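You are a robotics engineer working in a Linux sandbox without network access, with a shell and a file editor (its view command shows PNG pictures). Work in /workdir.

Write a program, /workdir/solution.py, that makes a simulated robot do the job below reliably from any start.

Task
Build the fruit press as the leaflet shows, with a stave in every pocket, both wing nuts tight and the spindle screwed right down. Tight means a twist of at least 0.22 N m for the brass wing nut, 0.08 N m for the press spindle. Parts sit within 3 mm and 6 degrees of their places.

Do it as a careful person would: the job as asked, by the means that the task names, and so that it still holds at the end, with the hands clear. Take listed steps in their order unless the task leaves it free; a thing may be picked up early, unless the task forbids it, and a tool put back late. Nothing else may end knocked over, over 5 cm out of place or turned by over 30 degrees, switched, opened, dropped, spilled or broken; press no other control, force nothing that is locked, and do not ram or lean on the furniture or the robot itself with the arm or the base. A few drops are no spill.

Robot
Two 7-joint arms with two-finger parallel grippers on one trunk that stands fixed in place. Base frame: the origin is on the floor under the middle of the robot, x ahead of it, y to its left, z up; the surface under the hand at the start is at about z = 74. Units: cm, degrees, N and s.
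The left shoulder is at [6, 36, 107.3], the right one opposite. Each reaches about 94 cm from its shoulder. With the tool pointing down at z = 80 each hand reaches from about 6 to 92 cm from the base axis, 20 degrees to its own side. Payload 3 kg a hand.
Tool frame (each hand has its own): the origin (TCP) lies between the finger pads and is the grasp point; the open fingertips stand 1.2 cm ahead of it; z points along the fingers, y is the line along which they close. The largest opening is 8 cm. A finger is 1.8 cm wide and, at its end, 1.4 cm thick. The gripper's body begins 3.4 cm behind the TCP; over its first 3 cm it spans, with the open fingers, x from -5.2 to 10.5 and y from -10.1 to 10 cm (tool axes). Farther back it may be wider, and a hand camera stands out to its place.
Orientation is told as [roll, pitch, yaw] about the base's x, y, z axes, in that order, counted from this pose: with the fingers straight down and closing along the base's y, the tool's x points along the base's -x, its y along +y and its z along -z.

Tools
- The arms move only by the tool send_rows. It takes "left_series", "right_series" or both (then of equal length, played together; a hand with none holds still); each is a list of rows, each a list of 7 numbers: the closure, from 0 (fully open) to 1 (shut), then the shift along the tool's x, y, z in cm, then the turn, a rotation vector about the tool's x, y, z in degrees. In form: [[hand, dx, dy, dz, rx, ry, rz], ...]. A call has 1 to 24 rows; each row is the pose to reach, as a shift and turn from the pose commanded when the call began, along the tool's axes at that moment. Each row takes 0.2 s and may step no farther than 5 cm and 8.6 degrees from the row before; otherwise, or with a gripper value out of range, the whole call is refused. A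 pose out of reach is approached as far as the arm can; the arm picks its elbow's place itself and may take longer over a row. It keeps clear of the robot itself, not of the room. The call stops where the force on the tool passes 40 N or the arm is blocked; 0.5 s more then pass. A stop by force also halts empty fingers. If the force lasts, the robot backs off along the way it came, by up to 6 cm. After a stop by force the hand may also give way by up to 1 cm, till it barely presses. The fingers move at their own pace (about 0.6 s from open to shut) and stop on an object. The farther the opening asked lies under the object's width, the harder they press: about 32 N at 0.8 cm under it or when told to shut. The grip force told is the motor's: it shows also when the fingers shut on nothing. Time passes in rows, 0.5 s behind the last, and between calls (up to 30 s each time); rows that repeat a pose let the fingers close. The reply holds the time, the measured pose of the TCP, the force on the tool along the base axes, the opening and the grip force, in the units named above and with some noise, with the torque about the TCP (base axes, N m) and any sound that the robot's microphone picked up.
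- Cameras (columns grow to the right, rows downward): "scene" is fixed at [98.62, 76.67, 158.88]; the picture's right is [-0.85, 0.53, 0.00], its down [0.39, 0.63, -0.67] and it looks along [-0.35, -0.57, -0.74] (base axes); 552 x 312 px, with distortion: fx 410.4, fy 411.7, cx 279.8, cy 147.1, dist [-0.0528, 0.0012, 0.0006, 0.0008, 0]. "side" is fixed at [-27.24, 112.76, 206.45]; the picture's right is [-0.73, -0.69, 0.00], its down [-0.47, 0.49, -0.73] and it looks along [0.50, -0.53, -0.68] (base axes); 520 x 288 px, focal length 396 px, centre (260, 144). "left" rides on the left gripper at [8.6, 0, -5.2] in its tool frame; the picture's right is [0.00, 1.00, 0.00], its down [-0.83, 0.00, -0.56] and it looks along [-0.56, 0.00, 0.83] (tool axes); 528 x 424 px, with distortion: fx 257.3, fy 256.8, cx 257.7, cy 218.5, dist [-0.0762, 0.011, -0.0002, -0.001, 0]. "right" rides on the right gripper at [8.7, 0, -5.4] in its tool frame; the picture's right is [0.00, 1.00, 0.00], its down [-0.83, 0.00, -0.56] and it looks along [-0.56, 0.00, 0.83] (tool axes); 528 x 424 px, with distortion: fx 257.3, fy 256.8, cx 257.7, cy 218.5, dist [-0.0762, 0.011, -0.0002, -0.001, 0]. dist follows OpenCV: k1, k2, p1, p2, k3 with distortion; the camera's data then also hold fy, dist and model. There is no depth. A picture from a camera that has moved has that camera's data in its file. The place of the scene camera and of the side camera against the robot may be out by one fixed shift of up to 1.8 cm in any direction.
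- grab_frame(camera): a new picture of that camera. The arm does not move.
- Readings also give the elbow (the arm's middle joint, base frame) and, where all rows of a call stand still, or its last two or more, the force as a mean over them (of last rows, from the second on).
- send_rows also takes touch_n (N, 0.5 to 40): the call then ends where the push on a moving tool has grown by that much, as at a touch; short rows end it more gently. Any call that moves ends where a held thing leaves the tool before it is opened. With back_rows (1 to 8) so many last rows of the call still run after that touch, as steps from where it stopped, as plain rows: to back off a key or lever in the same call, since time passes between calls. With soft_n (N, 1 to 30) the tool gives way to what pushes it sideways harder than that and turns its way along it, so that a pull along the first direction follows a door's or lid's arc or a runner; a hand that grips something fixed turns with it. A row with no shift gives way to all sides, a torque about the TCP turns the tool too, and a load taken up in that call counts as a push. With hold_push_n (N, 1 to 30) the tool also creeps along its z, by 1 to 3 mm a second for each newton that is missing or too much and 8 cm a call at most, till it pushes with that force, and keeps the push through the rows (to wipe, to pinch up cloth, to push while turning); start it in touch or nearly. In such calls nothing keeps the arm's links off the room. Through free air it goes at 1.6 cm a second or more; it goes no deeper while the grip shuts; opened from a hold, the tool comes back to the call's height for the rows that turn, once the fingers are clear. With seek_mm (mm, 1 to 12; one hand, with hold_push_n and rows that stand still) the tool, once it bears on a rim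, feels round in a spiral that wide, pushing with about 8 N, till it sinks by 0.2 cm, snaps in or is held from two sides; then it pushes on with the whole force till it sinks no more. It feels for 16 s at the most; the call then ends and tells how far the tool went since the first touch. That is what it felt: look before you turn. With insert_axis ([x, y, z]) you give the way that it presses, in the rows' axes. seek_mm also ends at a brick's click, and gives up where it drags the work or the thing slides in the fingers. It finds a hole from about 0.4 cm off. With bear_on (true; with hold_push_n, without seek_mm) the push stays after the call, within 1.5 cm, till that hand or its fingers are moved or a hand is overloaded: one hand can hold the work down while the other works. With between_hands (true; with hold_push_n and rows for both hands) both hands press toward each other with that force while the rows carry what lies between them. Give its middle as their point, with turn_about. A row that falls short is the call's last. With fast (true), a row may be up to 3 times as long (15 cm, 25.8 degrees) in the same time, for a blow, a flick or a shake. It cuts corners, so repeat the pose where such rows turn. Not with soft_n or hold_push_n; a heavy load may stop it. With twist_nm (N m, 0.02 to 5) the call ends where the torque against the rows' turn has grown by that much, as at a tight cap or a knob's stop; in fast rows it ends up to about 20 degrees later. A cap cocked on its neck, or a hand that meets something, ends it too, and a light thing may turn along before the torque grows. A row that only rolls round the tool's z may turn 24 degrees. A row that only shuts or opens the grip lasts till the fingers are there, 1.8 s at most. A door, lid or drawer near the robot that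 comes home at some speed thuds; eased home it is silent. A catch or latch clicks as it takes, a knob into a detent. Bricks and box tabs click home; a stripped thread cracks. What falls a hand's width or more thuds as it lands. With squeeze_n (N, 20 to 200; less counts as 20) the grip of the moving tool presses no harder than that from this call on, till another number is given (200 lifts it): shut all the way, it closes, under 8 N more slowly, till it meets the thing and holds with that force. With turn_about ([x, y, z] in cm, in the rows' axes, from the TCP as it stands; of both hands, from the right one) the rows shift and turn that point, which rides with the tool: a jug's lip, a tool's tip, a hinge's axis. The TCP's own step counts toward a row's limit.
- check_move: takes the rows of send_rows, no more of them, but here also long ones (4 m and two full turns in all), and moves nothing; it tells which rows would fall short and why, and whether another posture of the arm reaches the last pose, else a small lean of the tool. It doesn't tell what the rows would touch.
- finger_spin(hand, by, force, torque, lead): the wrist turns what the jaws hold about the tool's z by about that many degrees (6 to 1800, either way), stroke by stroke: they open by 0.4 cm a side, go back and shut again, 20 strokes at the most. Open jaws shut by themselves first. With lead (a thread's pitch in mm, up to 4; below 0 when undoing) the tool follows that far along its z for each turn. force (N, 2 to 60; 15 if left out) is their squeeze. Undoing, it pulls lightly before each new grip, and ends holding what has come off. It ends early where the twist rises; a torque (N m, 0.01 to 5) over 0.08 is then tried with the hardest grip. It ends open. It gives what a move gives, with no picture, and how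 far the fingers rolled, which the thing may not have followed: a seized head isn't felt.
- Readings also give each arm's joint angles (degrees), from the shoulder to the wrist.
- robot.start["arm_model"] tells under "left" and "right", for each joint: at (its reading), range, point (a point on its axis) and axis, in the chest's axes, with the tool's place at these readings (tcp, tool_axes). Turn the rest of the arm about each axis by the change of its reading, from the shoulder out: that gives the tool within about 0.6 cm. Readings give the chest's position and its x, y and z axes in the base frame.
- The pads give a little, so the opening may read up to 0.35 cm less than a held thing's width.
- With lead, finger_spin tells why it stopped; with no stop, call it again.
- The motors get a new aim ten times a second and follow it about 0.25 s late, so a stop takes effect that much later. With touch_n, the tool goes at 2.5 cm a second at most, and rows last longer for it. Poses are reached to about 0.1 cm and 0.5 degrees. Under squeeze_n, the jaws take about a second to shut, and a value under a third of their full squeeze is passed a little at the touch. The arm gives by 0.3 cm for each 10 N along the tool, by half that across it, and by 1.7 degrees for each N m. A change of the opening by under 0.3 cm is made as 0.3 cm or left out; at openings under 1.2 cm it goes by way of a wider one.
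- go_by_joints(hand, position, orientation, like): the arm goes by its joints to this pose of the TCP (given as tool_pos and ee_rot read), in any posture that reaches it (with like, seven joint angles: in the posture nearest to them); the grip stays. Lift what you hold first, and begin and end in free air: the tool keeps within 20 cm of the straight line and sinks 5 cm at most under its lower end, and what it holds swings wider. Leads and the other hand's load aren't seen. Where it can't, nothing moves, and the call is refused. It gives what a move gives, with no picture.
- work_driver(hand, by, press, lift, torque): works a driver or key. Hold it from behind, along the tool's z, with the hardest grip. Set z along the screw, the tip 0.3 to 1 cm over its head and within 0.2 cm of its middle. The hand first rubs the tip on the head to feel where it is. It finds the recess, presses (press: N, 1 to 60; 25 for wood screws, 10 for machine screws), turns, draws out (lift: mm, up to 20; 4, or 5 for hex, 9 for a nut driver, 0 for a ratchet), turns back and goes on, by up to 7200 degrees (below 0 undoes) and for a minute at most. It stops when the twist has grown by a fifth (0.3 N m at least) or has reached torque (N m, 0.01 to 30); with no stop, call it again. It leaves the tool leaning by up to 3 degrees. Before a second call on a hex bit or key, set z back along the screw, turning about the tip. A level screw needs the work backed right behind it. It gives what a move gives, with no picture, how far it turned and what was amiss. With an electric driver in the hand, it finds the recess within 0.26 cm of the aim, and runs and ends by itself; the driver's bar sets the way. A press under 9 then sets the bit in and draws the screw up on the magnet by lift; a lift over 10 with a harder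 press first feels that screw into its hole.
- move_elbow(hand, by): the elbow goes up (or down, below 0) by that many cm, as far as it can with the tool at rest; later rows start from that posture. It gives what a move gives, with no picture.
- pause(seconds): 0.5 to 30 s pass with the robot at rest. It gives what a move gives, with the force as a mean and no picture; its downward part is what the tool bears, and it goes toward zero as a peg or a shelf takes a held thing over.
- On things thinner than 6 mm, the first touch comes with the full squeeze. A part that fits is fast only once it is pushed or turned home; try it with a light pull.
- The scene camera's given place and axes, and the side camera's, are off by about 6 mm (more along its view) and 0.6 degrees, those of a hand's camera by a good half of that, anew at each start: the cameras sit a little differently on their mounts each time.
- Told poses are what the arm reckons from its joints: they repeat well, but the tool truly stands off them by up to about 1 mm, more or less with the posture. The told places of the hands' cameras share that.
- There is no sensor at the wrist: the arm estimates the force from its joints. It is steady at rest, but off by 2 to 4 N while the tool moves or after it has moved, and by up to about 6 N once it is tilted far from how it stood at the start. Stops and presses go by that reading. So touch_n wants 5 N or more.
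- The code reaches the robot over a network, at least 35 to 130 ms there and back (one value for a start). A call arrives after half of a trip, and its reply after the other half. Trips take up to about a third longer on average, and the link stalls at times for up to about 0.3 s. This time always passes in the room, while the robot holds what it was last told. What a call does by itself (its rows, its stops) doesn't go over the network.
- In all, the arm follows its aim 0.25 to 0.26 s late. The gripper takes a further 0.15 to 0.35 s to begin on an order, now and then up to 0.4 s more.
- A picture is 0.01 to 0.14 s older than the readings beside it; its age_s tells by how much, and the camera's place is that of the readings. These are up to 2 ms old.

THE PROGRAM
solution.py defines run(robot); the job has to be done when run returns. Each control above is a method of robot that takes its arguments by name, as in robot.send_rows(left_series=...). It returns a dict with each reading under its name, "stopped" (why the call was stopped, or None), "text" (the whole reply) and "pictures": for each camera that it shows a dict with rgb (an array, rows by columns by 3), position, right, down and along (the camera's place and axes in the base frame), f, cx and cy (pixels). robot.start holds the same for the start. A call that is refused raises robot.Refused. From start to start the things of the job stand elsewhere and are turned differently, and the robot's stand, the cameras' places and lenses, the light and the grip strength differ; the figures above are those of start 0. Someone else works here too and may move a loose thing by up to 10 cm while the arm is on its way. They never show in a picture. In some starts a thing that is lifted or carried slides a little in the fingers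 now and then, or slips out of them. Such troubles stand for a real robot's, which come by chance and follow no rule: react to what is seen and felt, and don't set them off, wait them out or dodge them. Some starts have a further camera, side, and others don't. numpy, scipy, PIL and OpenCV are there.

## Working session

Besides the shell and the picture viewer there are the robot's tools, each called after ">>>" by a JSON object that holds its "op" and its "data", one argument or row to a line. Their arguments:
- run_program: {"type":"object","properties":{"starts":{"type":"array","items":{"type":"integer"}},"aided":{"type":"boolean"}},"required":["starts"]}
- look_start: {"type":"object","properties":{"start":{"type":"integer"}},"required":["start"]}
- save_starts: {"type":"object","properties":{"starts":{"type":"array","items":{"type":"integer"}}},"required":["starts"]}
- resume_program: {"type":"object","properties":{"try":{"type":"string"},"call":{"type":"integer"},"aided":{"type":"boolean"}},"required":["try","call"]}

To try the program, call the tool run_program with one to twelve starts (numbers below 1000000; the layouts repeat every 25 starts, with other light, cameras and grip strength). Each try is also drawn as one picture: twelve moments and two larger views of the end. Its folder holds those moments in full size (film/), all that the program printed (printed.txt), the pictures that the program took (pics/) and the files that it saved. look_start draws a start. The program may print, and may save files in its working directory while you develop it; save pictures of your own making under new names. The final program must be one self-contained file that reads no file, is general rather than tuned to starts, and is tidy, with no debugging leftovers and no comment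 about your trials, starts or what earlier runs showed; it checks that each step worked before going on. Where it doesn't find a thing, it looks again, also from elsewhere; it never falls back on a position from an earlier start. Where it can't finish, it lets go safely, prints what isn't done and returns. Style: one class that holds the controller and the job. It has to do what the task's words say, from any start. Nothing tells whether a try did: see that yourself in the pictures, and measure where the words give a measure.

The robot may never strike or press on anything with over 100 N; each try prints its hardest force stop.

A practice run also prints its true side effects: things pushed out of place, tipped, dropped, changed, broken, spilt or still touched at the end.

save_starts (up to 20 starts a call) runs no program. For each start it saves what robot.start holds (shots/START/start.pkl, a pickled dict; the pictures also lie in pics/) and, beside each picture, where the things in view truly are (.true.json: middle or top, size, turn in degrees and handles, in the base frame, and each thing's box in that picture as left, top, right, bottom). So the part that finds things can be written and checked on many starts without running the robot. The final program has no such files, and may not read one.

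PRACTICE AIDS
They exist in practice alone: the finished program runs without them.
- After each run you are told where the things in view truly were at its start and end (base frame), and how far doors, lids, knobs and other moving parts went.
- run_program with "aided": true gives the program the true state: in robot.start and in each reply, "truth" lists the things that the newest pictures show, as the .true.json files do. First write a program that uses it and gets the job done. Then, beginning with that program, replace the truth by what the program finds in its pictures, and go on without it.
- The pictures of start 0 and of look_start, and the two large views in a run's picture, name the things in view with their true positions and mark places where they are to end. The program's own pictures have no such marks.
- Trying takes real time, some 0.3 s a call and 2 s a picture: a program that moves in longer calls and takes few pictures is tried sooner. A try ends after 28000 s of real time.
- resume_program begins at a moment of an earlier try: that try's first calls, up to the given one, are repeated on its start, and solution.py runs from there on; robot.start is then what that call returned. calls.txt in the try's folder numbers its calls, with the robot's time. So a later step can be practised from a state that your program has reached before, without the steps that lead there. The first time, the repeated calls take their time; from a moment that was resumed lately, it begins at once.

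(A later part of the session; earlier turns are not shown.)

```bash
cd /workdir && cat src/1_*.py src/2_*.py src/3_*.py
```

```text
"""Builds the fruit press: pan, drain plate, twelve staves, hoop, pressure plate, beam, wing nuts, spindle.

Lengths are in cm and angles in degrees. A pose is a 4 x 4 matrix. A part's frame has its origin
in the middle of its underside and z up, as it sits in the finished press.
"""
import functools
import math
from types import SimpleNamespace

import cv2
import numpy as np
from scipy.ndimage import gaussian_filter1d, median_filter
from scipy.spatial.transform import Rotation

TABLE = 74.0
UP = np.array([0.0, 0.0, 1.0])
TOOL_DOWN = np.diag([-1.0, 1.0, -1.0])


# ---------------------------------------------------------------- poses

def rotation(vector):
    return Rotation.from_rotvec(vector, degrees=True).as_matrix()


def rotvec(matrix):
    return Rotation.from_matrix(matrix[:3, :3]).as_rotvec(degrees=True)


def frame(position=(0, 0, 0), axes=None):
    pose = np.eye(4)
    pose[:3, 3] = position
    if axes is not None:
        pose[:3, :3] = axes
    return pose


def upright(x=0.0, y=0.0, z=0.0, yaw=0.0):
    return frame((x, y, z), rotation(UP * yaw))


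def tool_at(position, yaw, pitch=0.0):
    """Tool pose; the pitch leans it about the closing line, and above 0 it raises the camera."""
    return frame(position, rotation(UP * yaw) @ rotation((0, pitch, 0)) @ TOOL_DOWN)


def raised(pose, height):
    return frame(UP * height) @ pose


def inverse(pose):
    return frame(-pose[:3, 3] @ pose[:3, :3], pose[:3, :3].T)


def transform(pose, points):
    return np.asarray(points, float) @ pose[:3, :3].T + pose[:3, 3]


def nudged(pose, step, axes=np.eye(3)):
    """The pose shifted by step[:3] and turned about its own origin by step[3:6], along the given axes."""
    return frame(pose[:3, 3] + axes @ step[:3], rotation(axes @ step[3:6]) @ pose[:3, :3])


def between(start, end, share):
    return nudged(start, share * np.r_[end[:3, 3] - start[:3, 3], rotvec(end @ inverse(start))])


def heading(angle):
    return np.array([math.cos(math.radians(angle)), math.sin(math.radians(angle)), 0.0])


def bearing(vector):
    return math.degrees(math.atan2(vector[1], vector[0]))


def yaw_of(pose):
    return bearing(pose[:3, 1]) - 90


def lean_of(pose):
    return math.degrees(math.acos(min(1.0, abs(pose[2, 2]))))


def wrapped(angle, period=360):
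    return (angle + period / 2) % period - period / 2


def apart(pose, other):
    return float(np.linalg.norm(pose[:2, 3] - other[:2, 3]))


# ---------------------------------------------------------------- the parts

POST, POST_SHOULDER, POST_TIP = 11.0, 13.2, 15.4
PAN_FLOOR, PAN_RIM, POCKET_RADIUS = 3.0, 4.6, 5.25
STAVE, RACK_FLOOR, RACK_TOP = 9.0, 0.5, 2.3
DRAIN_TOP, PLATE_TOP, HOOP_TOP, BEAM_TOP, BUSH_TOP = 2.6, 5.35, 1.7, 1.4, 2.4
NUT_TOP, BLOCK_TOP = 1.12, 4.87
THREAD_START, HUB_BOTTOM, HANDLE, SPINDLE_TOP, HUB_RADIUS = 2.0, 4.3, 6.3, 7.0, 1.2
HOOP_LIP, NUT_GRIP, SPINDLE_GRIP = 1.4, 1.45, 6.5
POCKETS = [upright(*POCKET_RADIUS * heading(15 + 30 * k)[:2], PAN_FLOOR, 105 + 30 * k) for k in range(12)]
SLOTS = [upright(5.4 * (i - 1.5), 5.0 * (j - 1), RACK_FLOOR) for j in range(3) for i in range(4)]
SPINDLE_LYING = frame((0, HANDLE, HUB_RADIUS), rotation((90, 0, 0)))

# Where each part is set down in the pan's frame, in the leaflet's order; threaded parts are screwed on from there.
SEATS = {name: [pose @ upright(yaw=yaw) for yaw in range(0, 360, period)] for name, (pose, period) in {
    "drain": (upright(z=PAN_FLOOR), 15),
    **{f"stave {k + 1}": (POCKETS[(k + 6) % 12], 180) for k in range(12)},
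    "hoop": (upright(z=PAN_FLOOR + STAVE - HOOP_LIP, yaw=90), 180),
    "plate": (upright(z=PAN_FLOOR + DRAIN_TOP), 15),
    "beam": (upright(z=POST_SHOULDER), 180),
    "first nut": (upright(POST, 0, POST_TIP - 0.05), 30),
    "second nut": (upright(-POST, 0, POST_TIP - 0.05), 30),
    "spindle": (upright(z=POST_SHOULDER + BUSH_TOP - THREAD_START), 30),
}.items()}


# An edge is a row of nine numbers: a point, its tangent, and the normal along which the colour fades.

def line(start, end, normal, count, trim=0.2):
    start, end = np.array(start, float), np.array(end, float)
    points = start + np.linspace(trim, 1 - trim, count)[:, None] * (end - start)
    return np.c_[points, np.tile((end - start) / np.linalg.norm(end - start), (count, 1)), np.tile(normal, (count, 1))]


def circle(radius, z, sign, count, x=0.0):
    outward = np.array([heading(360 * (k + 0.5) / count) for k in range(count)])
    return np.c_[outward * radius + (x, 0, z), np.cross(UP, outward), outward * sign]


def rectangle(dx, dy, z, sign, count_x, count_y, x=0.0):
    sides = [line((x - dx, s * dy, z), (x + dx, s * dy, z), (0, s * sign, 0), count_x, 0.6 / max(count_x, 1)) for s in (1, -1)]
    ends = [line((x + s * dx, -dy, z), (x + s * dx, dy, z), (s * sign, 0, 0), count_y, 0.6 / count_y) for s in (1, -1)]
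    return np.vstack(sides + ends)


def placed(pose, edges):
    return np.c_[transform(pose, edges[:, :3]), edges[:, 3:6] @ pose[:3, :3].T, edges[:, 6:] @ pose[:3, :3].T]


def corners(dx, dy, z):
    return [(sx * dx, sy * dy, z) for sx in (1, -1) for sy in (1, -1)]


def outline(vertices, eye, spacing=0.45, shortest=0.5):
    """The silhouette of a convex body as it is seen from the eye."""
    vertices = np.array(vertices, float)
    middle = vertices.mean(0)
    local = (vertices - eye) @ np.linalg.svd((middle - eye)[None])[2].T
    ring = vertices[cv2.convexHull(np.float32(local[:, 1:] / local[:, :1]), returnPoints=False).ravel()]
    edges = []
    for start, end in zip(ring, np.roll(ring, 1, 0)):
        normal, length = np.cross(end - start, start - eye), np.linalg.norm(end - start)
        if length > shortest:
            count = max(2, round(length / spacing))
            edges.append(line(start, end, normal / np.linalg.norm(normal) * np.sign(normal @ (start - middle)), count, 0.6 / count))
    return np.vstack(edges)


WING = [(0.75, 0.2), (1.4, 0.55), (1.7, 1.1), (1.7, 2.04), (1.25, 2.04), (0.75, NUT_TOP)]
HANDLE_CORNERS = corners(3.9, 0.4, HANDLE - 0.6) + corners(3.9, 0.6, HANDLE - 0.4) + corners(3.9, 0.6, HANDLE + 0.4) + corners(3.9, 0.4, HANDLE + 0.6)
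STAVE_CORNERS = corners(0.95, 0.3, 0) + corners(1.1, 0.45, 0.25) + corners(1.1, 0.45, STAVE - 0.25) + corners(0.95, 0.3, STAVE)


def flanks(radius, bottom, top, eye, count):
    """The two straight sides of an upright cylinder as it is seen from the eye."""
    spread = math.degrees(math.acos(min(1.0, radius / max(np.linalg.norm(eye[:2]), 1e-6))))
    sides = [heading(bearing(eye) + s * spread) for s in (1, -1)]
    return np.vstack([line(radius * n + UP * bottom, radius * n + UP * top, n, count, 0.1) for n in sides])


def end_arc(radius, z, sign, eye, count):
    """The part of an upright cylinder's upper or lower end that is turned to the eye."""
    edges = circle(radius, z, 1, count)
    edges = edges[((eye - edges[:, :3]) * edges[:, 6:]).sum(1) > 0.3 * np.linalg.norm(eye[:2])]
    edges[:, 6:] = sign * UP
    return edges


def unhidden(edges, eye, low, high):
    """Those of the edges that a box does not hide from the eye."""
    shares = (np.array([low, high])[:, None] - eye) / (edges[:, :3] - eye + 1e-9)
    enters, leaves = shares.min(0).max(1), shares.max(0).min(1)
    return edges[(enters > leaves) | (enters > 0.999)]


def facing(edges, eye, sign=1):
    return edges[sign * ((eye - edges[:, :3]) * edges[:, 6:]).sum(1) > 0]


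def pan_edges(empty):
    """The sharp edges of the pan's rim and of the pockets that are still empty."""
    z = PAN_RIM - PAN_FLOOR
    pocket = np.vstack([rectangle(1.12, 0.47, z, -1, 4, 2)] + [line((-1.1, y, z), (1.1, y, z), (0, y, 0), 3) for y in (0.81, -0.86)])
    return np.vstack([placed(POCKETS[k], pocket) for k in empty] + [circle(7.18, PAN_RIM - 0.41, -1, 48)])


def post_edges(eye, bare):
    """The sides of the posts and, while they are bare, their shoulders and studs."""
    def post(eye):
        top = [facing(circle(0.89, POST_SHOULDER, 1, 16), eye), flanks(0.385, POST_SHOULDER + 0.8, POST_TIP - 0.3, eye, 3),
               facing(circle(0.3, POST_TIP, 1, 8), eye, -1)]
        return np.vstack([flanks(0.89, 5, POST_SHOULDER - 0.4, eye, 10)] + top * bare)
    return np.vstack([placed(upright(x), post(eye - (x, 0, 0))) for x in (POST, -POST)])


def edges_of(kind, eye):
    """The edges that a part shows to an eye in its own frame, with the colour channel that shows each set."""
    if kind == "pan":
        rim, arms = circle(7.58, PAN_RIM - 0.45, 1, 72), rectangle(12.7, 1.85, 2.5, 1, 30, 5)
        return [(facing(np.vstack([rim[abs(rim[:, 1]) > 2.2], arms[abs(arms[:, 0]) > 8.3]]), eye, -1), "red")]
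    if kind == "drain":
        return [(circle(4.35, 0.4, 1, 48), "any"), (facing(circle(1.78, DRAIN_TOP - 0.1, 1, 32), eye), "any")]
    if kind == "plate":
        far = facing(circle(4.52, 1.28, 1, 60), eye, -1)
        far = far[abs(far[:, :3] @ heading(bearing(eye) + 90)) > 2.2]
        return [(np.vstack([far, facing(circle(4.52, 0.08, 1, 60), eye)]), "yellow"), (circle(1.18, PLATE_TOP - 0.05, 1, 20), "any")]
    if kind == "hoop":
        outer = np.vstack([facing(circle(6.35, HOOP_TOP, 1, 72), eye, -1), facing(circle(6.35, 0, 1, 72), eye)])
        lip = facing(circle(4.88, HOOP_LIP, -1, 60), eye)
        inner = np.vstack([facing(circle(4.88, HOOP_TOP, -1, 60), eye, -1), lip[((eye - lip[:, :3]) * lip[:, 6:]).sum(1) < 0.6 * (eye[2] - HOOP_LIP)]])
        lugs = np.vstack([outline(np.add(corners(1, 0.97, 0.3) + corners(1, 0.97, HOOP_TOP), (x, 0, 0)), eye, 0.25) for x in (7.25, -7.25)])
        return [(np.vstack([outer[abs(outer[:, 1]) > 1.5], inner, lugs[abs(lugs[:, 0]) > 7]]), "red")]
    if kind == "beam":
        far, near = facing(rectangle(12.6, 1.6, BEAM_TOP, 1, 36, 5), eye, -1), facing(rectangle(12.6, 1.6, 0, 1, 36, 5), eye)
        return [(np.vstack([far[abs(far[:, 0]) > 3], near]), "red"),
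                (np.vstack([circle(0.46, BEAM_TOP, -1, 8, x) for x in (POST, -POST)]), "R"),
                (np.vstack([circle(1.5, BUSH_TOP, 1, 28), circle(0.88, BUSH_TOP, -1, 16)]), "any")]
    if kind == "nut":
        body = np.vstack([facing(circle(0.87, 0, 1, 24), eye), facing(circle(0.74, NUT_TOP, 1, 24), eye, -1)])
        wings = np.vstack([outline([(s * x, y, z) for x, z in WING for y in (0.19, -0.19)], eye, 0.25, 0.3) for s in (1, -1)])
        return [(circle(0.42, NUT_TOP, -1, 14), "R"), (np.vstack([body[abs(body[:, 1]) > 0.4], wings[abs(wings[:, 0]) > 0.95]]), "yellow")]
    if kind == "block":
        return [(rectangle(0.8, 0.8, BLOCK_TOP, -1, 5, 5), "R"), (rectangle(3.2, 3.2, BLOCK_TOP, 1, 8, 8), "any")]
    if kind == "stave":
        return [(outline(STAVE_CORNERS, eye), "yellow"), (facing(rectangle(0.95, 0.3, STAVE, 1, 0, 4), eye), "any")]
    if kind == "rack":
        return [(outline(corners(10.35, 6.47, 0) + corners(10.35, 6.47, RACK_TOP), eye, 0.25), "dark")]
    if kind == "spindle":
        handle, bar = outline(HANDLE_CORNERS, eye, 0.3), ((-4, -0.7, HANDLE - 0.6), (4, 0.7, HANDLE + 0.6))
        handle = handle[abs(handle[:, 0]) > 1.5]
        if eye[2] - SPINDLE_TOP > 0.9 * np.linalg.norm(eye[:2]):
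            return [(handle, "any"), (circle(1.18, SPINDLE_TOP - 0.08, 1, 30), "grey")]
        ends = [end_arc(HUB_RADIUS, HUB_BOTTOM, -1, eye, 24), end_arc(HUB_RADIUS, SPINDLE_TOP, 1, eye, 24)]
        sides = [flanks(HUB_RADIUS, HUB_BOTTOM, HANDLE - 0.6, eye, 5), flanks(0.52, 0.2, THREAD_START, eye, 6), end_arc(0.42, 0, -1, eye, 16)]
        return [(handle, "dark"), (unhidden(np.vstack(ends), eye, *bar), "grey"), (unhidden(np.vstack(sides), eye, *bar), "any")]
    raise KeyError(kind)


def pattern_of(kind, x, y):
    """A part from above as layers: height over the table, colour class, where that is and where it is not."""
    r, ax, ay = np.hypot(x, y), abs(x), abs(y)
    if kind == "pan":
        arms, spout = (ax > 8) & (ax < 12.5) & (ay < 1.6), (ax < 0.9) & (y > 7.8) & (y < 9.8)
        return [(4.2, "red", r < 7.3, (r > 8.6) & (r < 10) & (ay > 3) & (ax > 2)),
                (2.6, "red", arms, (ax > 9.5) & (ax < 12.5) & (ay > 2.6) & (ay < 4)),
                (3.8, "red", spout, spout[::-1, ::-1])]
    if kind == "hoop":
        lugs = (ax > 6.8) & (ax < 8.2) & (ay < 0.9)
        return [(1.4, "red", (r > 4.9) & (r < 6.3), (r < 3.8) | (r > 7.3) & (r < 8.3) & (ay > 2)),
                (1.4, "red", lugs, (ax > 7.2) & (ax < 8.4) & (ay > 1.7) & (ay < 3))]
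    if kind == "beam":
        return [(1.3, "red", (ax > 2) & (ax < 12.3) & (ay < 1.4), (ax < 15) & (ay < 3.6) & ((ax > 13.3) | (ay > 2.5))),
                (2.5, "yellow", (r > 0.9) & (r < 1.5), (r > 2.3) & (r < 3.3))]
    if kind == "plate":
        return [(1.3, "yellow", (r > 2) & (r < 4.4), (r > 5.4) & (r < 6.4))]
    if kind == "drain":
        return [(0.4, "steel", (r > 1.8) & (r < 4.3), (r > 5) & (r < 6.2))]
    if kind == "nut":
        return [(1.5, "yellow", (r < 0.8) | (ax < 1.7) & (ay < 0.3), (r < 3.4) & ((r > 2.5) | (ay > 1.4)))]
    if kind == "block":
        square = np.maximum(ax, ay)
        return [(BLOCK_TOP, "warm", (square > 1.2) & (square < 3.1), (square > 4.6) & (square < 5.6)),
                (BLOCK_TOP, "hole", square < 0.7, (square > 1.2) & (square < 2.4))]
    if kind == "rack":
        tops = (abs(wrapped(x - 2.7, 5.4)) < 1.1) & (abs(wrapped(y, 5.0)) < 0.45) & (ax < 10) & (ay < 7)
        return [(RACK_TOP, "warm", (ax < 10.2) & (ay < 6.4), (ax < 12.6) & (ay < 8.8) & ((ax > 11.2) | (ay > 7.4))),
                (RACK_FLOOR + STAVE, "yellow", tops, (ax < 13) & (ay < 9) & ~tops)]
    if kind == "leaflet":
        return [(0.5, "steel", (x > 0.5) & (x < 2) & (ay < 20.5), (x > -3) & (x < -1) & (ay < 20.5) | (x > 0) & (x < 2) & (ay > 22) & (ay < 25))]
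    handle = (ax > 1.4) & (ax < 3.8) & (ay < 0.55)
    if kind == "lying spindle":
        return [(1.4, "black", handle, (ax < 0.9) & (y > -0.5) & (y < 2) | (ax > 1.9) & (ax < 3.8) & (y > 1.4) & (y < 2.6)),
                (1.4, "steel", (ax < 0.9) & (y > -0.5) & (y < 2) | (ax < 0.5) & (y > 2) & (y < 6.3),
                 (ax > 1.8) & (ax < 3) & (y > -0.5) & (y < 6.3))]
    if kind == "standing spindle":
        return [(SPINDLE_TOP, "black", handle, (r < 1) | (ax < 3.8) & (ay > 1.5) & (ay < 2.5)),
                (SPINDLE_TOP, "steel", r < 1.1, (r > 1.7) & (r < 2.7))]
    raise KeyError(kind)


ROOM = {"beam": 1, "hoop": 4, "rack": 5, "plate": 3, "block": 2.5, "drain": 3.5, "nut": 0.7, "lying spindle": 0.1}
SYMMETRY = {"pan": 360, "hoop": 180, "beam": 180, "plate": 0, "drain": 0, "nut": 180, "block": 90, "rack": 180,
            "lying spindle": 360, "standing spindle": 180}


def box_points(low, high, spacing=0.18):
    grid = np.stack(np.meshgrid(*[np.linspace(a, b, math.ceil((b - a) / spacing) + 1) for a, b in zip(low, high)]), -1).reshape(-1, 3)
    return grid[(np.isclose(grid, low) | np.isclose(grid, high)).any(1)]


def tube_points(inner, outer, bottom, top, x=0.0, spacing=0.18):
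    def ring(radius, z):
        angles = np.linspace(0, 2 * np.pi, math.ceil(2 * np.pi * radius / spacing) + 2)
        return np.c_[x + radius * np.cos(angles), radius * np.sin(angles), np.full(len(angles), z)]
    return np.vstack([ring(r, z) for r in np.linspace(inner, outer, math.ceil((outer - inner) / spacing) + 1) for z in (bottom, top)]
                     + [ring(outer, z) for z in np.arange(bottom, top, spacing)])


SOLIDS = {name: np.vstack(pieces) for name, pieces in {
    "pan": [tube_points(4.45, 7.6, 0, PAN_RIM), tube_points(0, 4.45, 0, PAN_FLOOR), box_points((-1, 7, 2), (1, 10.1, 4)),
            box_points((-12.8, -1.9, 0), (12.8, 1.9, 2.6))]
    + [tube_points(0, r, 2.6, top, x) for x in (POST, -POST) for r, top in ((0.9, POST_SHOULDER), (0.4, POST_TIP))],
    "drain": [tube_points(0, 4.35, 0, 0.4), tube_points(0, 1.8, 0, DRAIN_TOP)],
    "plate": [tube_points(0, 4.55, 0, 1.4), tube_points(0, 1.2, 0, PLATE_TOP)],
    "hoop": [tube_points(4.85, 6.4, 0, HOOP_TOP)] + [box_points((x - 1, -1, 0), (x + 1, 1, HOOP_TOP)) for x in (7.35, -7.35)],
    "beam": [box_points((-12.5, -1.6, 0), (12.5, 1.6, BEAM_TOP)), tube_points(0, 1.5, 0, BUSH_TOP)],
    "nut": [tube_points(0, 0.87, 0, NUT_TOP), box_points((-1.72, -0.2, 0.5), (1.72, 0.2, 2.05))],
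    "block": [box_points((-3.2, -3.2, 0), (3.2, 3.2, BLOCK_TOP))],
    "rack": [box_points((-10.4, -6.6, 0), (10.4, 6.6, RACK_TOP))],
    "stave": [box_points((-1.1, -0.45, 0), (1.1, 0.45, STAVE))],
    "spindle": [tube_points(0, 0.62, 0, HUB_BOTTOM), tube_points(0, HUB_RADIUS, HUB_BOTTOM, SPINDLE_TOP),
                box_points((-3.9, -0.6, HANDLE - 0.6), (3.9, 0.6, HANDLE + 0.6))],
    "leaflet": [np.array([(x, y, min(1.8 * x, 28)) for x in np.arange(0, 18, 0.18) for y in np.arange(-21.5, 21.5, 0.18)])],
}.items()}


# ---------------------------------------------------------------- pictures

CAMERA = np.array([8.6, 0.0, -5.2])
CAMERA_AXIS = np.array([-0.56, 0.0, 0.83])
CELL = 0.25


def finger_boxes(gap):
    """The fingers in the tool frame, as pairs of corners; the one at -y is the mirror image."""
    return [((-0.9, gap / 2, back), (0.9, gap / 2 + thickness, ahead))
            for back, ahead, thickness in ((-0.8, 1.2, 1.5), (-2.1, -0.8, 2.2), (-3.4, -2.1, 2.9))]


def make_view(picture, lens, tool, gap):
    """A hand camera's picture; the lens holds what has been learnt about that camera."""
    u, _, vt = np.linalg.svd(np.array([picture["right"], picture["down"], picture["along"]], float).T)
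    view = SimpleNamespace(rgb=picture["rgb"].astype(np.float32), lens=lens, tool=tool, cache={},
                           told=frame(transform(tool, lens.place), u @ vt),
                           focal=np.array([picture["f"], picture.get("fy", picture["f"])]),
                           centre=np.array([picture["cx"], picture["cy"]]),
                           distortion=np.array(picture.get("dist", np.zeros(5)), float))
    view.open = np.ones(view.rgb.shape[:2], np.uint8)
    view.open[:3] = view.open[-28:] = view.open[:, :3] = view.open[:, -3:] = 0
    for low, high in finger_boxes(gap):
        for side in (1, -1):
            corners = [(x, side * y, z) for x in (low[0], high[0]) for y in (low[1], high[1]) for z in (low[2], high[2])]
            hull = cv2.convexHull(project(view, transform(tool, corners)).astype(np.int32))
            cv2.fillConvexPoly(view.open, hull, 0)
            cv2.polylines(view.open, [hull], True, 0, 7)
    return view


def camera_pose(view, mount=None):
    mount = view.lens.mount if mount is None else mount
    return view.told @ frame(mount[:3], rotation(mount[3:6]))


def project(view, points, mount=None):
    camera = camera_pose(view, mount)
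    local = (points - camera[:3, 3]) @ camera[:3, :3]
    x, y = np.moveaxis(np.clip(local[..., :2] / np.maximum(local[..., 2:], 0.5), -2, 2), -1, 0)
    k1, k2, p1, p2, k3 = view.distortion
    r2 = x * x + y * y
    radial = 1 + r2 * (k1 + r2 * (k2 + r2 * k3))
    bent = np.stack([x * radial + 2 * p1 * x * y + p2 * (r2 + 2 * x * x),
                     y * radial + 2 * p2 * x * y + p1 * (r2 + 2 * y * y)], -1)
    return bent * view.focal + view.centre


def sample(image, pixels, method=cv2.INTER_LINEAR):
    pixels = pixels.astype(np.float32)
    return cv2.remap(image, pixels[..., 0], pixels[..., 1], method, borderMode=cv2.BORDER_REPLICATE)


def in_sight(view, pixels):
    u, v = np.moveaxis(np.rint(pixels).astype(int), -1, 0)
    return view.open[v.clip(0, view.open.shape[0] - 1), u.clip(0, view.open.shape[1] - 1)] > 0


def channel(view, name):
    """A picture's brightness in one colour, for finding edges."""
    if name not in view.cache:
        weights = {"R": (1, 0, 0), "G": (0, 1, 0), "red": (0.8, -1.1, 0),
                   "yellow": (0.3, 0.7, -1), "grey": (0.4, 0.3, 0.3), "any": (0.4, 0.3, 0.3), "dark": (-0.4, -0.3, -0.3)}
        view.cache[name] = view.rgb @ np.float32(weights[name])
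    return view.cache[name]


def hues(view):
    logs = np.log(cv2.GaussianBlur(view.rgb, (0, 0), 0.6) + 8)
    return np.dstack([logs[..., 0] - logs[..., 1], logs[..., 1] - logs[..., 2]]), logs.mean(2)


def colour_class(view, name):
    """How much each pixel belongs to a class of colours, from 0 to 1."""
    if "classes" not in view.cache:
        def ramp(value, width):
            return np.clip(value / width, 0, 1).astype(np.float32)
        hue, light = hues(view)
        a, b = np.moveaxis(hue - view.lens.table_hue, -1, 0)
        around = median_filter(cv2.resize(light, None, fx=0.125, fy=0.125, interpolation=cv2.INTER_AREA), 11)
        contrast = light - cv2.resize(around, light.shape[::-1])
        red, plain = ramp(a - b - 0.12, 0.25), 1 - ramp(abs(a + b) - 0.22, 0.15)
        view.cache["classes"] = {
            "red": red, "yellow": ramp(b - 0.22, 0.2) * ramp(b - a, 0.12), "warm": ramp(a + b - 0.22, 0.2) * (1 - red),
            "steel": ramp(contrast - 0.02, 0.2) * plain, "black": ramp(-contrast - 0.2, 0.4) * plain,
            "hole": ramp(cv2.GaussianBlur(light, (0, 0), 6) - light - 0.1, 0.4)}
    return view.cache["classes"][name]


def plan_view(views, xs, ys, height, name, cover=None):
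    """One class of colours on a level plane, merged from all pictures in which the cover does not hide it."""
    points = np.stack([*np.meshgrid(xs, ys, indexing="ij"), np.full((len(xs), len(ys)), TABLE + height)], -1)
    total, weights = 0, 1e-12
    for view in views:
        pixels = project(view, points)
        weight = in_sight(view, pixels) / ((points - view.told[:3, 3]) ** 2).sum(-1) ** 2
        if cover is not None:
            weight *= depth_map(view, cover)[patches(view, points)] > np.linalg.norm(points - view.told[:3, 3], axis=-1)
        total, weights = total + weight * sample(colour_class(view, name), pixels), weights + weight
    return (total / weights).astype(np.float32)


def detect(views, kind, region, count=1, allowed=None, yaws=None, cover=None):
    """The best matches (score, pose) of a part on the table, within the region (x0, x1, y0, y1) and where allowed."""
    size = {"pan": 13.5, "beam": 15.5, "rack": 16, "hoop": 9, "leaflet": 25}.get(kind, 7)
    xs, ys = (np.arange(low - size, high + size, CELL) for low, high in (region[:2], region[2:]))
    half = round(size / CELL)
    u, v = np.meshgrid(*[np.arange(-half, half + 1) * CELL] * 2, indexing="ij")
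    planes = [plan_view(views, xs, ys, height, name, cover) for height, name, _, _ in pattern_of(kind, u, v)]
    best, best_yaw = -np.inf, 0
    for yaw in np.arange(0, max(SYMMETRY[kind], 1), 4 if size > 10 else 7.5) if yaws is None else yaws:
        c, s = heading(yaw)[:2]
        layers = pattern_of(kind, c * u + s * v, c * v - s * u)
        score = sum(cv2.matchTemplate(plane, (inside / inside.sum() - outside / outside.sum()).astype(np.float32), cv2.TM_CCORR)
                    for plane, (_, _, inside, outside) in zip(planes, layers)) / len(layers)
        best_yaw, best = np.where(score > best, yaw, best_yaw), np.maximum(best, score)
    xs, ys, matches = xs[half:-half], ys[half:-half], []
    if allowed is not None:
        best[~allowed(np.stack(np.meshgrid(xs, ys, indexing="ij"), -1))] = -np.inf
    for _ in range(count):
        i, j = np.unravel_index(best.argmax(), best.shape)
        matches.append((float(best[i, j]), upright(xs[i], ys[j], TABLE, best_yaw[i, j])))
        best[np.hypot(xs[:, None] - xs[i], ys - ys[j]) < 3] = -np.inf
    return matches


def find_edges(view, edges, name, reach, mount):
    """Looks along each edge's normal for the nearest strong step: its pixel, the normal, whether there is one."""
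    pixels = project(view, edges[:, :3], mount)
    along = project(view, edges[:, :3] + 0.02 * edges[:, 3:6], mount) - pixels
    along /= np.linalg.norm(along, axis=1)[:, None] + 1e-9
    normal = np.c_[-along[:, 1], along[:, 0]]
    normal *= np.where(((project(view, edges[:, :3] + 0.02 * edges[:, 6:], mount) - pixels) * normal).sum(1) < 0, -1, 1)[:, None]
    steps = np.arange(-reach - 2, reach + 2.01, 0.25)
    track = pixels[:, None] + steps[:, None] * normal[:, None]
    profile = sum(sample(channel(view, name), track + k * along[:, None], cv2.INTER_CUBIC) for k in (-1, 0, 1)) / 3
    slope = -4 * gaussian_filter1d(profile, 2.0, axis=1, order=1)
    if name == "any":
        slope = abs(slope)
    peak = (slope >= np.roll(slope, 1, 1)) & (slope >= np.roll(slope, -1, 1)) & (abs(steps) <= reach)
    row, at = np.arange(len(edges)), np.where(peak, slope * np.exp(-0.5 * (steps / reach) ** 2), -1).argmax(1).clip(1, len(steps) - 2)
    before, top, after = slope[row, at - 1], slope[row, at], slope[row, at + 1]
    offset = steps[at] + 0.125 * (before - after) / np.minimum(before - 2 * top + after, -1e-6)
    return pixels + offset[:, None] * normal, normal, peak[row, at] & (top > 2.0)


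def depth_map(view, points):
    """How far the nearest of the points is in each patch of 4 x 4 pixels and its neighbours."""
    depth = np.full((view.rgb.shape[0] // 4 + 2, view.rgb.shape[1] // 4 + 2), 999, np.float32)
    ahead = (points - view.told[:3, 3]) @ view.told[:3, 2] > 2
    np.minimum.at(depth, patches(view, points[ahead]), np.linalg.norm(points[ahead] - view.told[:3, 3], axis=1))
    return cv2.erode(depth, np.ones((3, 3)))


def patches(view, points):
    u, v = np.moveaxis(project(view, points) // 4, -1, 0).astype(int) + 1
    return v.clip(0, view.rgb.shape[0] // 4 + 1), u.clip(0, view.rgb.shape[1] // 4 + 1)


def fit(views, shape, pose, spread, reaches=(4, 3, 2, 1.5), axes=np.eye(3), cover=None, mount_spread=None):
    """Fits a pose to the edges in the views; returns it, the share of its edges that were found, and the mount.

    shape(eye) gives the edges, spread how far each of the six freedoms (along the axes) is likely to be off,
    cover the points of things that may hide it. With mount_spread the camera's mount is fitted as well.
    """
    sigma = np.r_[spread, [] if mount_spread is None else mount_spread]
    free = np.flatnonzero(sigma)
    state = np.r_[np.zeros(6), [] if mount_spread is None else views[0].lens.mount]
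    depths = [None if cover is None else depth_map(view, cover) for view in views]

    def mount_of(values):
        return None if mount_spread is None else values[6:]

    def misses(values):
        moved = nudged(pose, values, axes)
        return np.concatenate([((project(view, transform(moved, points), mount_of(values)) - pixels) * normals).sum(1)
                               for view, points, pixels, normals in found])

    for reach in reaches:
        now, found, expected = nudged(pose, state, axes), [], 0
        for view, depth in zip(views, depths):
            eye = camera_pose(view, mount_of(state))[:3, 3]
            for local, name in shape(transform(inverse(now), eye)):
                edges = placed(now, local)
                shown = in_sight(view, project(view, edges[:, :3], mount_of(state)))
                if depth is not None:
                    shown &= np.linalg.norm(edges[:, :3] - view.told[:3, 3], axis=1) < depth[patches(view, edges[:, :3])] + 1.8
                if shown.any():
                    pixels, normals, good = find_edges(view, edges[shown], name, reach, mount_of(state))
                    found.append((view, local[shown][good, :3], pixels[good], normals[good]))
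                    expected += shown.sum()
        if sum(len(points) for _, points, _, _ in found) < 8:
            return pose, 0.0, mount_of(state)
        for _ in range(3):
            miss = misses(state)
            slopes = np.stack([(misses(state + 1e-4 * np.eye(len(state))[k]) - miss) / 1e-4 for k in free], 1)
            weight, stiffness = 1 / (1 + (4 * miss / reach) ** 2), (0.35 / sigma[free]) ** 2
            state[free] -= np.linalg.solve(slopes.T @ (slopes * weight[:, None]) + np.diag(stiffness),
                                           slopes.T @ (miss * weight) + stiffness * state[free])
    return nudged(pose, state, axes), float((abs(misses(state)) < 0.6 * reaches[-1]).sum() / expected), mount_of(state)


def table_front(views):
    """The x of the table's near edge, before which the tiled floor shows."""
    xs = np.arange(25, 75, CELL)
    floor = np.median(plan_view(views, xs, np.arange(-35, 35, 1.0), 0, "warm"), axis=1) > 0.4
    return xs[np.cumsum(np.where(floor, 1.0, -1.0) * (np.cumsum(floor) > 0)).argmax()]


def table_hue(views):
    """The table's colour as a camera shows it."""
    points = np.array([(x, y, TABLE) for x in range(60, 85) for y in range(-55, 55, 2)])
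    pixels = [project(view, points) for view in views]
    return np.median(np.vstack([sample(hues(view)[0], at[None])[0][in_sight(view, at)] for view, at in zip(views, pixels)]), axis=0)
```

```bash
cd /workdir && cat src/4_*.py src/5_*.py
```

```text
# ---------------------------------------------------------------- room for the hands

SHOULDERS = {"left": np.array([6.0, 36.0, 107.3]), "right": np.array([6.0, -36.0, 107.3])}
WRIST_MIDDLE, WRIST_RANGE = {"left": -45.0, "right": 45.0}, 152.0
WRIST_REACH, STROKE_END = 71.3, -110.0
MAP_CORNER, MAP_CELL, MAP_SHAPE = np.array([10.0, -95.0]), 0.2, (600, 950)
HAND = np.vstack([box_points((-2, -10.1, -5), (2, 10.1, -3.4), 0.55), box_points((-3.2, -10.1, -10), (3.2, 10.1, -5), 0.8),
                  box_points((-5.2, -3, -8), (-3.2, 3, -4.2), 0.7), box_points((3, -2.3, -9), (8.5, 2.3, -5), 0.7),
                  box_points((8.5, -2.3, -8), (10.6, 2.3, -4), 0.6), box_points((-4, -9.5, -16), (4, 9.5, -10), 0.8),
                  tube_points(4.8, 4.8, -26, -10, spacing=0.8)])


SEARCH = ((0, 0), (0, 0), (1, 0), (-1, 0), (0, 1), (0, -1), (1, 1), (-1, -1), (1, -1), (-1, 1), (2, 0), (-2, 0))


def cells(points):
    index = np.rint((points[..., :2] - MAP_CORNER) / MAP_CELL).astype(int)
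    return index[..., 0].clip(0, MAP_SHAPE[0] - 1), index[..., 1].clip(0, MAP_SHAPE[1] - 1)


def terrain_of(things):
    """Maps of the table: the things' heights with a slim and with a wide margin, and the distance to the nearest."""
    height = np.zeros(MAP_SHAPE, np.float32)
    for thing in things:
        points = transform(thing.pose, SOLIDS[thing.kind])
        np.maximum.at(height, cells(points), points[:, 2])
    slim, wide = (cv2.dilate(height, cv2.getStructuringElement(cv2.MORPH_ELLIPSE, (n, n))) for n in (3, 15))
    return SimpleNamespace(slim=np.maximum(slim, TABLE), wide=wide, costs={},
                           distance=cv2.distanceTransform(np.uint8(slim == 0), cv2.DIST_L2, 5) * MAP_CELL)


def wrist_of(hand, tool):
    """Where the wrist stands for a tool pose, and how far its last joint is from the middle of its range."""
    along = tool[:3, 2]
    flange = tool[:3, 3] - 20.7 * along
    outward = flange - SHOULDERS[hand]
    outward -= along * (outward @ along)
    outward /= np.linalg.norm(outward)
    roll = math.degrees(math.atan2(np.cross(outward, tool[:3, 0]) @ along, -outward @ tool[:3, 0]))
    return flange - 8.8 * outward, wrapped(roll - WRIST_MIDDLE[hand])


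def slack(hand, tool):
    """How much farther the arm could stretch at a tool pose; below 0 where it can't take the pose."""
    wrist, roll = wrist_of(hand, tool)
    stretch = np.linalg.norm(wrist - SHOULDERS[hand])
    return WRIST_REACH - stretch if abs(roll) < WRIST_RANGE and stretch > 24 else -99.0


@functools.cache
def hand_points(gap):
    finger = np.vstack([box_points(low, high, 0.45) for low, high in finger_boxes(gap)])
    return np.vstack([finger, finger * (1, -1, 1), HAND])


def arm_points(hand, tool, gap):
    """Points on the fingers, the hand and the underside of the wrist and forearm."""
    wrist = wrist_of(hand, tool)[0]
    back = (SHOULDERS[hand] - wrist) / np.linalg.norm(SHOULDERS[hand] - wrist)
    along, across = (grid.reshape(-1, 1) for grid in np.meshgrid(np.arange(-4, 25.0), np.arange(-8, 9.0)))
    return np.vstack([transform(tool, hand_points(round(gap, 1))), wrist + along * back + across * np.cross(UP, back) - 5 * UP])


def awkwardness(hand, tool, gap, terrain):
    """A cost for putting the hand there from above: high when stretched or close to things, infinite when it can't."""
    key = hand, gap, np.rint(100 * tool).astype(np.int32).tobytes()
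    if key not in terrain.costs:
        terrain.costs[key] = effort(hand, tool, gap, terrain)
    return terrain.costs[key]


def effort(hand, tool, gap, terrain):
    spare = slack(hand, tool)
    if spare < 0 or tool[2, 2] > -0.6:
        return math.inf
    points = arm_points(hand, tool, gap)
    at = cells(points)
    if (points[:, 2] - terrain.slim[at]).min() < 0.12:
        return math.inf
    near = (points[:, 2] - terrain.wide[at] < 0.6).sum()
    outward = tool[:3, 2] @ heading(bearing(tool[:3, 3] - SHOULDERS[hand])) if spare > 15 else 0.0
    across = -tool[1, 3] * np.sign(SHOULDERS[hand][1])
    return (0.25 * max(0.0, 4 - spare) + 0.4 * math.log1p(near) + 0.5 * (wrist_of(hand, tool)[1] / WRIST_RANGE) ** 2
            + 4 * max(0.0, outward - 0.45) + max(0.0, across - 5) / 8)


def fitting_grasps(kind):
    """The holds that a part can be put into the press with; a threaded part is held along its axis, for the wrist to turn it."""
    grasps = grasps_of(kind)
    if kind == "hoop":
        return [grasp for grasp in grasps if grasp.width == 2.0]
    return [grasp for grasp in grasps if kind not in ("nut", "spindle") or lean_of(grasp.tool) < 1]


@functools.cache
def grasps_of(kind):
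    """The ways to hold a part: the tool's pose in its frame, the width held, the opening to come with, and a cost."""
    def leaning(position, yaws, pitches, width, opening, cost=0.0):
        return [SimpleNamespace(tool=tool_at(position, yaw, pitch), width=width, opening=opening, cost=cost + abs(pitch) / 15)
                for yaw in yaws for pitch in pitches]
    around, both = range(0, 360, 15), (0, 180)
    if kind == "pan":
        return leaning((0, 0, PAN_RIM + 0.05), range(15, 360, 30), (0, 10, 20, 30, -10, -20), 3.2, 3.2)
    if kind == "drain":
        return leaning((0, 0, 2.1), around, (0, 12, 22, 30, 36, -12), 3.56, 5.6)
    if kind == "plate":
        return leaning((0, 0, 4.9), around, (0, 12, 22, 32, 42, 48, -12), 2.4, 4.8)
    if kind == "hoop":
        lugs = [grasp for x in (7.55, -7.55) for yaw in both
                for grasp in leaning((x, 0, 1.5), (yaw,), (0, 12, 22, 32, -12), 2.0, 3.8, 0.0 if (x > 0) == (yaw == 0) else 1.5)]
        return lugs + [grasp for angle in range(0, 360, 15) if abs(wrapped(angle, 180)) >= 30
                       for grasp in leaning(5.62 * heading(angle) + 1.55 * UP, (angle + 90, angle - 90), (0, 15, 30), 1.55, 3.6, 1.0)]
    if kind == "beam":
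        return leaning((0, 0, 1.7), both, (0, 12, 22, 32, 42, -12), 3.2, 5.4)
    if kind == "stave":
        return leaning((0, 0, STAVE - 0.3), both, (0,), 0.9, 3.4)
    if kind == "nut":
        return (leaning((0, 0, NUT_GRIP), both, (0,), 1.7, 3.2) + leaning((0, 0, NUT_GRIP), (20, -20, 160, 200), (0,), 1.7, 3.4, 0.8)
                + leaning((0, 0, 2.1), (90, -90), (0, 15, 30, -15), 3.4, 4.8, 1.5))
    if kind == "spindle":
        lying = leaning((0, 2.1, 1.63), (-90,), (40,), 2.4, 4.4, -2)
        lying += [grasp for y, width in ((1.7, 2.4), (3.3, 1.3)) for yaw, pitches in ((90, (0, 15, 30)), (-90, (0, -12)))
                  for grasp in leaning((0, y, 1.62), (yaw,), pitches, width, width + 1.4, y / 2)]
        lying += [grasp for x in (2.7, -2.7) for grasp in leaning((x, 0, 1.62), both, (0,), 1.2, 2.6, 2.5)]
        for grasp in lying:
            grasp.tool = inverse(SPINDLE_LYING) @ grasp.tool
        return leaning((0, 0, SPINDLE_GRIP), both, (0,), 2.4, 4.6) + lying
    raise KeyError(kind)


class PressBuilder:
    """Moves the arms, keeps track of the things on the table and does the job.

    A step that finds that something went wrong raises RuntimeError; it is then tried again from a new look.
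    """

    def __init__(self, robot):
        self.robot, self.reading = robot, robot.start
        self.aim = {hand: self.tool(hand) for hand in SHOULDERS}
        self.opening = {hand: 8.0 for hand in SHOULDERS}
        self.lens = {hand: SimpleNamespace(place=transform(inverse(self.tool(hand)), robot.start["pictures"][hand]["position"]),
                                           mount=np.zeros(6), table_hue=None) for hand in SHOULDERS}
        self.things = {}
        self.load = None
        self.front = None

    # ------------------------------------------------------------ arms

    def tool(self, hand):
        axes = Rotation.from_euler("xyz", self.reading[hand + "_ee_rot"], degrees=True).as_matrix()
        return frame(self.reading[hand + "_tool_pos"], axes @ TOOL_DOWN)

    def gap(self, hand):
        return self.reading[hand + "_finger_gap"]

    def send(self, hand, steps, **options):
        """One call of rows, given as poses in the frame of the present aim; returns why it stopped."""
        rows = [[1 - self.opening[hand] / 8, *step[:3, 3].tolist(), *rotvec(step).tolist()] for step in steps]
        self.reading = self.robot.send_rows(**{hand + "_series": rows}, **options)
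        return self.reading["stopped"] or ("out of reach" if "out of reach" in self.reading["text"] else None)

    def follow(self, hand, poses, free=True, **options):
        """Takes the tool through closely spaced poses; returns why it stopped early, or None.

        In free air half of the error that remains is taken into the aim, so that the next move makes up for it.
        """
        while poses:
            start = self.aim[hand]
            steps = [inverse(start) @ pose for pose in poses[:24]]
            count = next((k for k, step in enumerate(steps) if np.linalg.norm(rotvec(step)) > 100), len(steps))
            stopped = self.send(hand, steps[:count], **options)
            reached, poses = poses[count - 1], poses[count:]
            if not stopped:
                self.aim[hand] = between(reached, self.tool(hand), 0.5) if free else reached
            elif "touch_n" in options and apart(start, reached) < 0.2:
                self.aim[hand] = raised(reached, self.tool(hand)[2, 3] - reached[2, 3])
            else:
                self.aim[hand] = self.tool(hand)
            self.check_load(hand)
            if stopped:
                return stopped
        return None

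    def check_load(self, hand):
        if self.load and self.load.hand == hand and self.gap(hand) < self.load.gap - 0.35:
            name, self.load = self.load.name, None
            self.lose(name, f"the {name} slipped out of the fingers")

    def path(self, hand, start, end, step=4.4):
        """Poses from start to end along a straight line, turning the way round that the wrist allows."""
        def wrist_yaw(pose):
            natural = bearing(pose[:3, 3] - SHOULDERS[hand]) + WRIST_MIDDLE[hand] + wrist_of(hand, pose)[1]
            return natural + wrapped(yaw_of(pose) - natural)
        first, last = wrist_yaw(start), wrist_yaw(end)
        level = [frame(pose[:3, 3], rotation(-UP * yaw) @ pose[:3, :3]) for pose, yaw in ((start, first), (end, last))]
        turn = math.hypot(last - first, np.linalg.norm(rotvec(level[1] @ inverse(level[0]))))
        count = max(1, math.ceil(np.linalg.norm(end[:3, 3] - start[:3, 3]) / step), math.ceil(turn / 7))
        return [nudged(between(*level, share), np.r_[0, 0, 0, UP * (first + share * (last - first))])
                for share in np.arange(1, count + 1) / count]

    def move(self, hand, pose, step=4.4, **options):
        return self.follow(hand, self.path(hand, self.aim[hand], pose, step), **options)

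    def settle(self, hand, pose, lever=0.0, within=0.045):
        """Goes to a nearby pose and corrects till a point that far ahead of the TCP is where it should be."""
        for _ in range(4):
            if self.move(hand, pose):
                raise RuntimeError("the hand was stopped on its way")
            miss = transform(self.tool(hand), UP * lever) - transform(pose, UP * lever)
            if np.linalg.norm(miss[:2]) < within:
                break

    def lower(self, hand, pose, force=8, step=0.25):
        """Goes straight down towards the pose till it touches; returns how far above it the tool stands."""
        self.move(hand, pose, step, free=False, touch_n=force)
        return self.tool(hand)[2, 3] - pose[2, 3]

    def roll(self, hand, angle, step=23, **options):
        """Turns the tool about its own axis, clockwise as it looks; tells whether it was stopped."""
        count = max(1, math.ceil(abs(angle) / step))
        rows = [[1 - self.opening[hand] / 8, 0, 0, 0, 0, 0, angle * k / count] for k in range(1, count + 1)]
        self.reading = self.robot.send_rows(**{hand + "_series": rows}, **options)
        self.aim[hand] = self.tool(hand) if self.reading["stopped"] else self.aim[hand] @ upright(yaw=angle)
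        return bool(self.reading["stopped"])

    def grip(self, hand, opening):
        self.opening[hand] = min(opening, 8.0)
        self.send(hand, [np.eye(4)])
        return self.gap(hand)

    def headroom(self, hand, tool, terrain):
        """How far the hand and its load are above everything near them."""
        points = arm_points(hand, tool, max(self.opening[hand], self.gap(hand)))
        if self.load and self.load.hand == hand:
            points = np.vstack([points, transform(tool @ self.load.hold, SOLIDS[self.things[self.load.name].kind][::7])])
        return (points[:, 2] - np.maximum(terrain.wide[cells(points)], TABLE)).min()

    def travel(self, hand, goal):
        """Up, across above everything on the way, and down to the goal."""
        self.park("left" if hand == "right" else "right")
        self.go(hand, goal)

    def go(self, hand, goal):
        terrain = self.terrain()
        for _ in range(3):
            start = self.aim[hand]
            stops = [start, goal]
            if apart(start, goal) > 6 and lean_of(start) > 5 and slack(hand, tool_at(start[:3, 3], yaw_of(start))) < 1:
                stops.insert(1, self.drawn_in(hand, start))
            if apart(start, goal) > 6 and lean_of(goal) > 5 and slack(hand, tool_at(goal[:3, 3], yaw_of(goal))) < 1:
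                stops.insert(-1, self.drawn_in(hand, goal))
            way = [start] + [pose for a, b in zip(stops, stops[1:]) for pose in self.path(hand, a, b)]
            needed = max(pose[2, 3] + 2.0 - self.headroom(hand, pose, terrain) for pose in way)
            way = [raised(pose, max(0.0, needed - pose[2, 3])) for pose in way]
            across = [pose for a, b in zip(way, way[1:]) for pose in self.path(hand, a, b, 4.6)]
            poses = self.path(hand, start, way[0]) + way[:1] + across + way[-1:] + self.path(hand, way[-1], goal)
            stopped = self.follow(hand, poses)
            if not stopped:
                return
            if stopped != "out of reach":
                break
        raise RuntimeError(f"the {hand} hand was stopped on its way: {stopped}")

    @staticmethod
    def drawn_in(hand, pose):
        """The pose brought near enough to the shoulder to stand the tool upright."""
        outward = (pose[:3, 3] - SHOULDERS[hand]) * (1, 1, 0)
        return tool_at(pose[:3, 3] - outward * max(0.0, 1 - 76 / np.linalg.norm(outward)), yaw_of(pose))

    def park(self, hand):
        rest = tool_at((40, SHOULDERS[hand][1] * 1.35, 103), 0)
        if apart(self.aim[hand], rest) > 1:
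            self.go(hand, rest)
```

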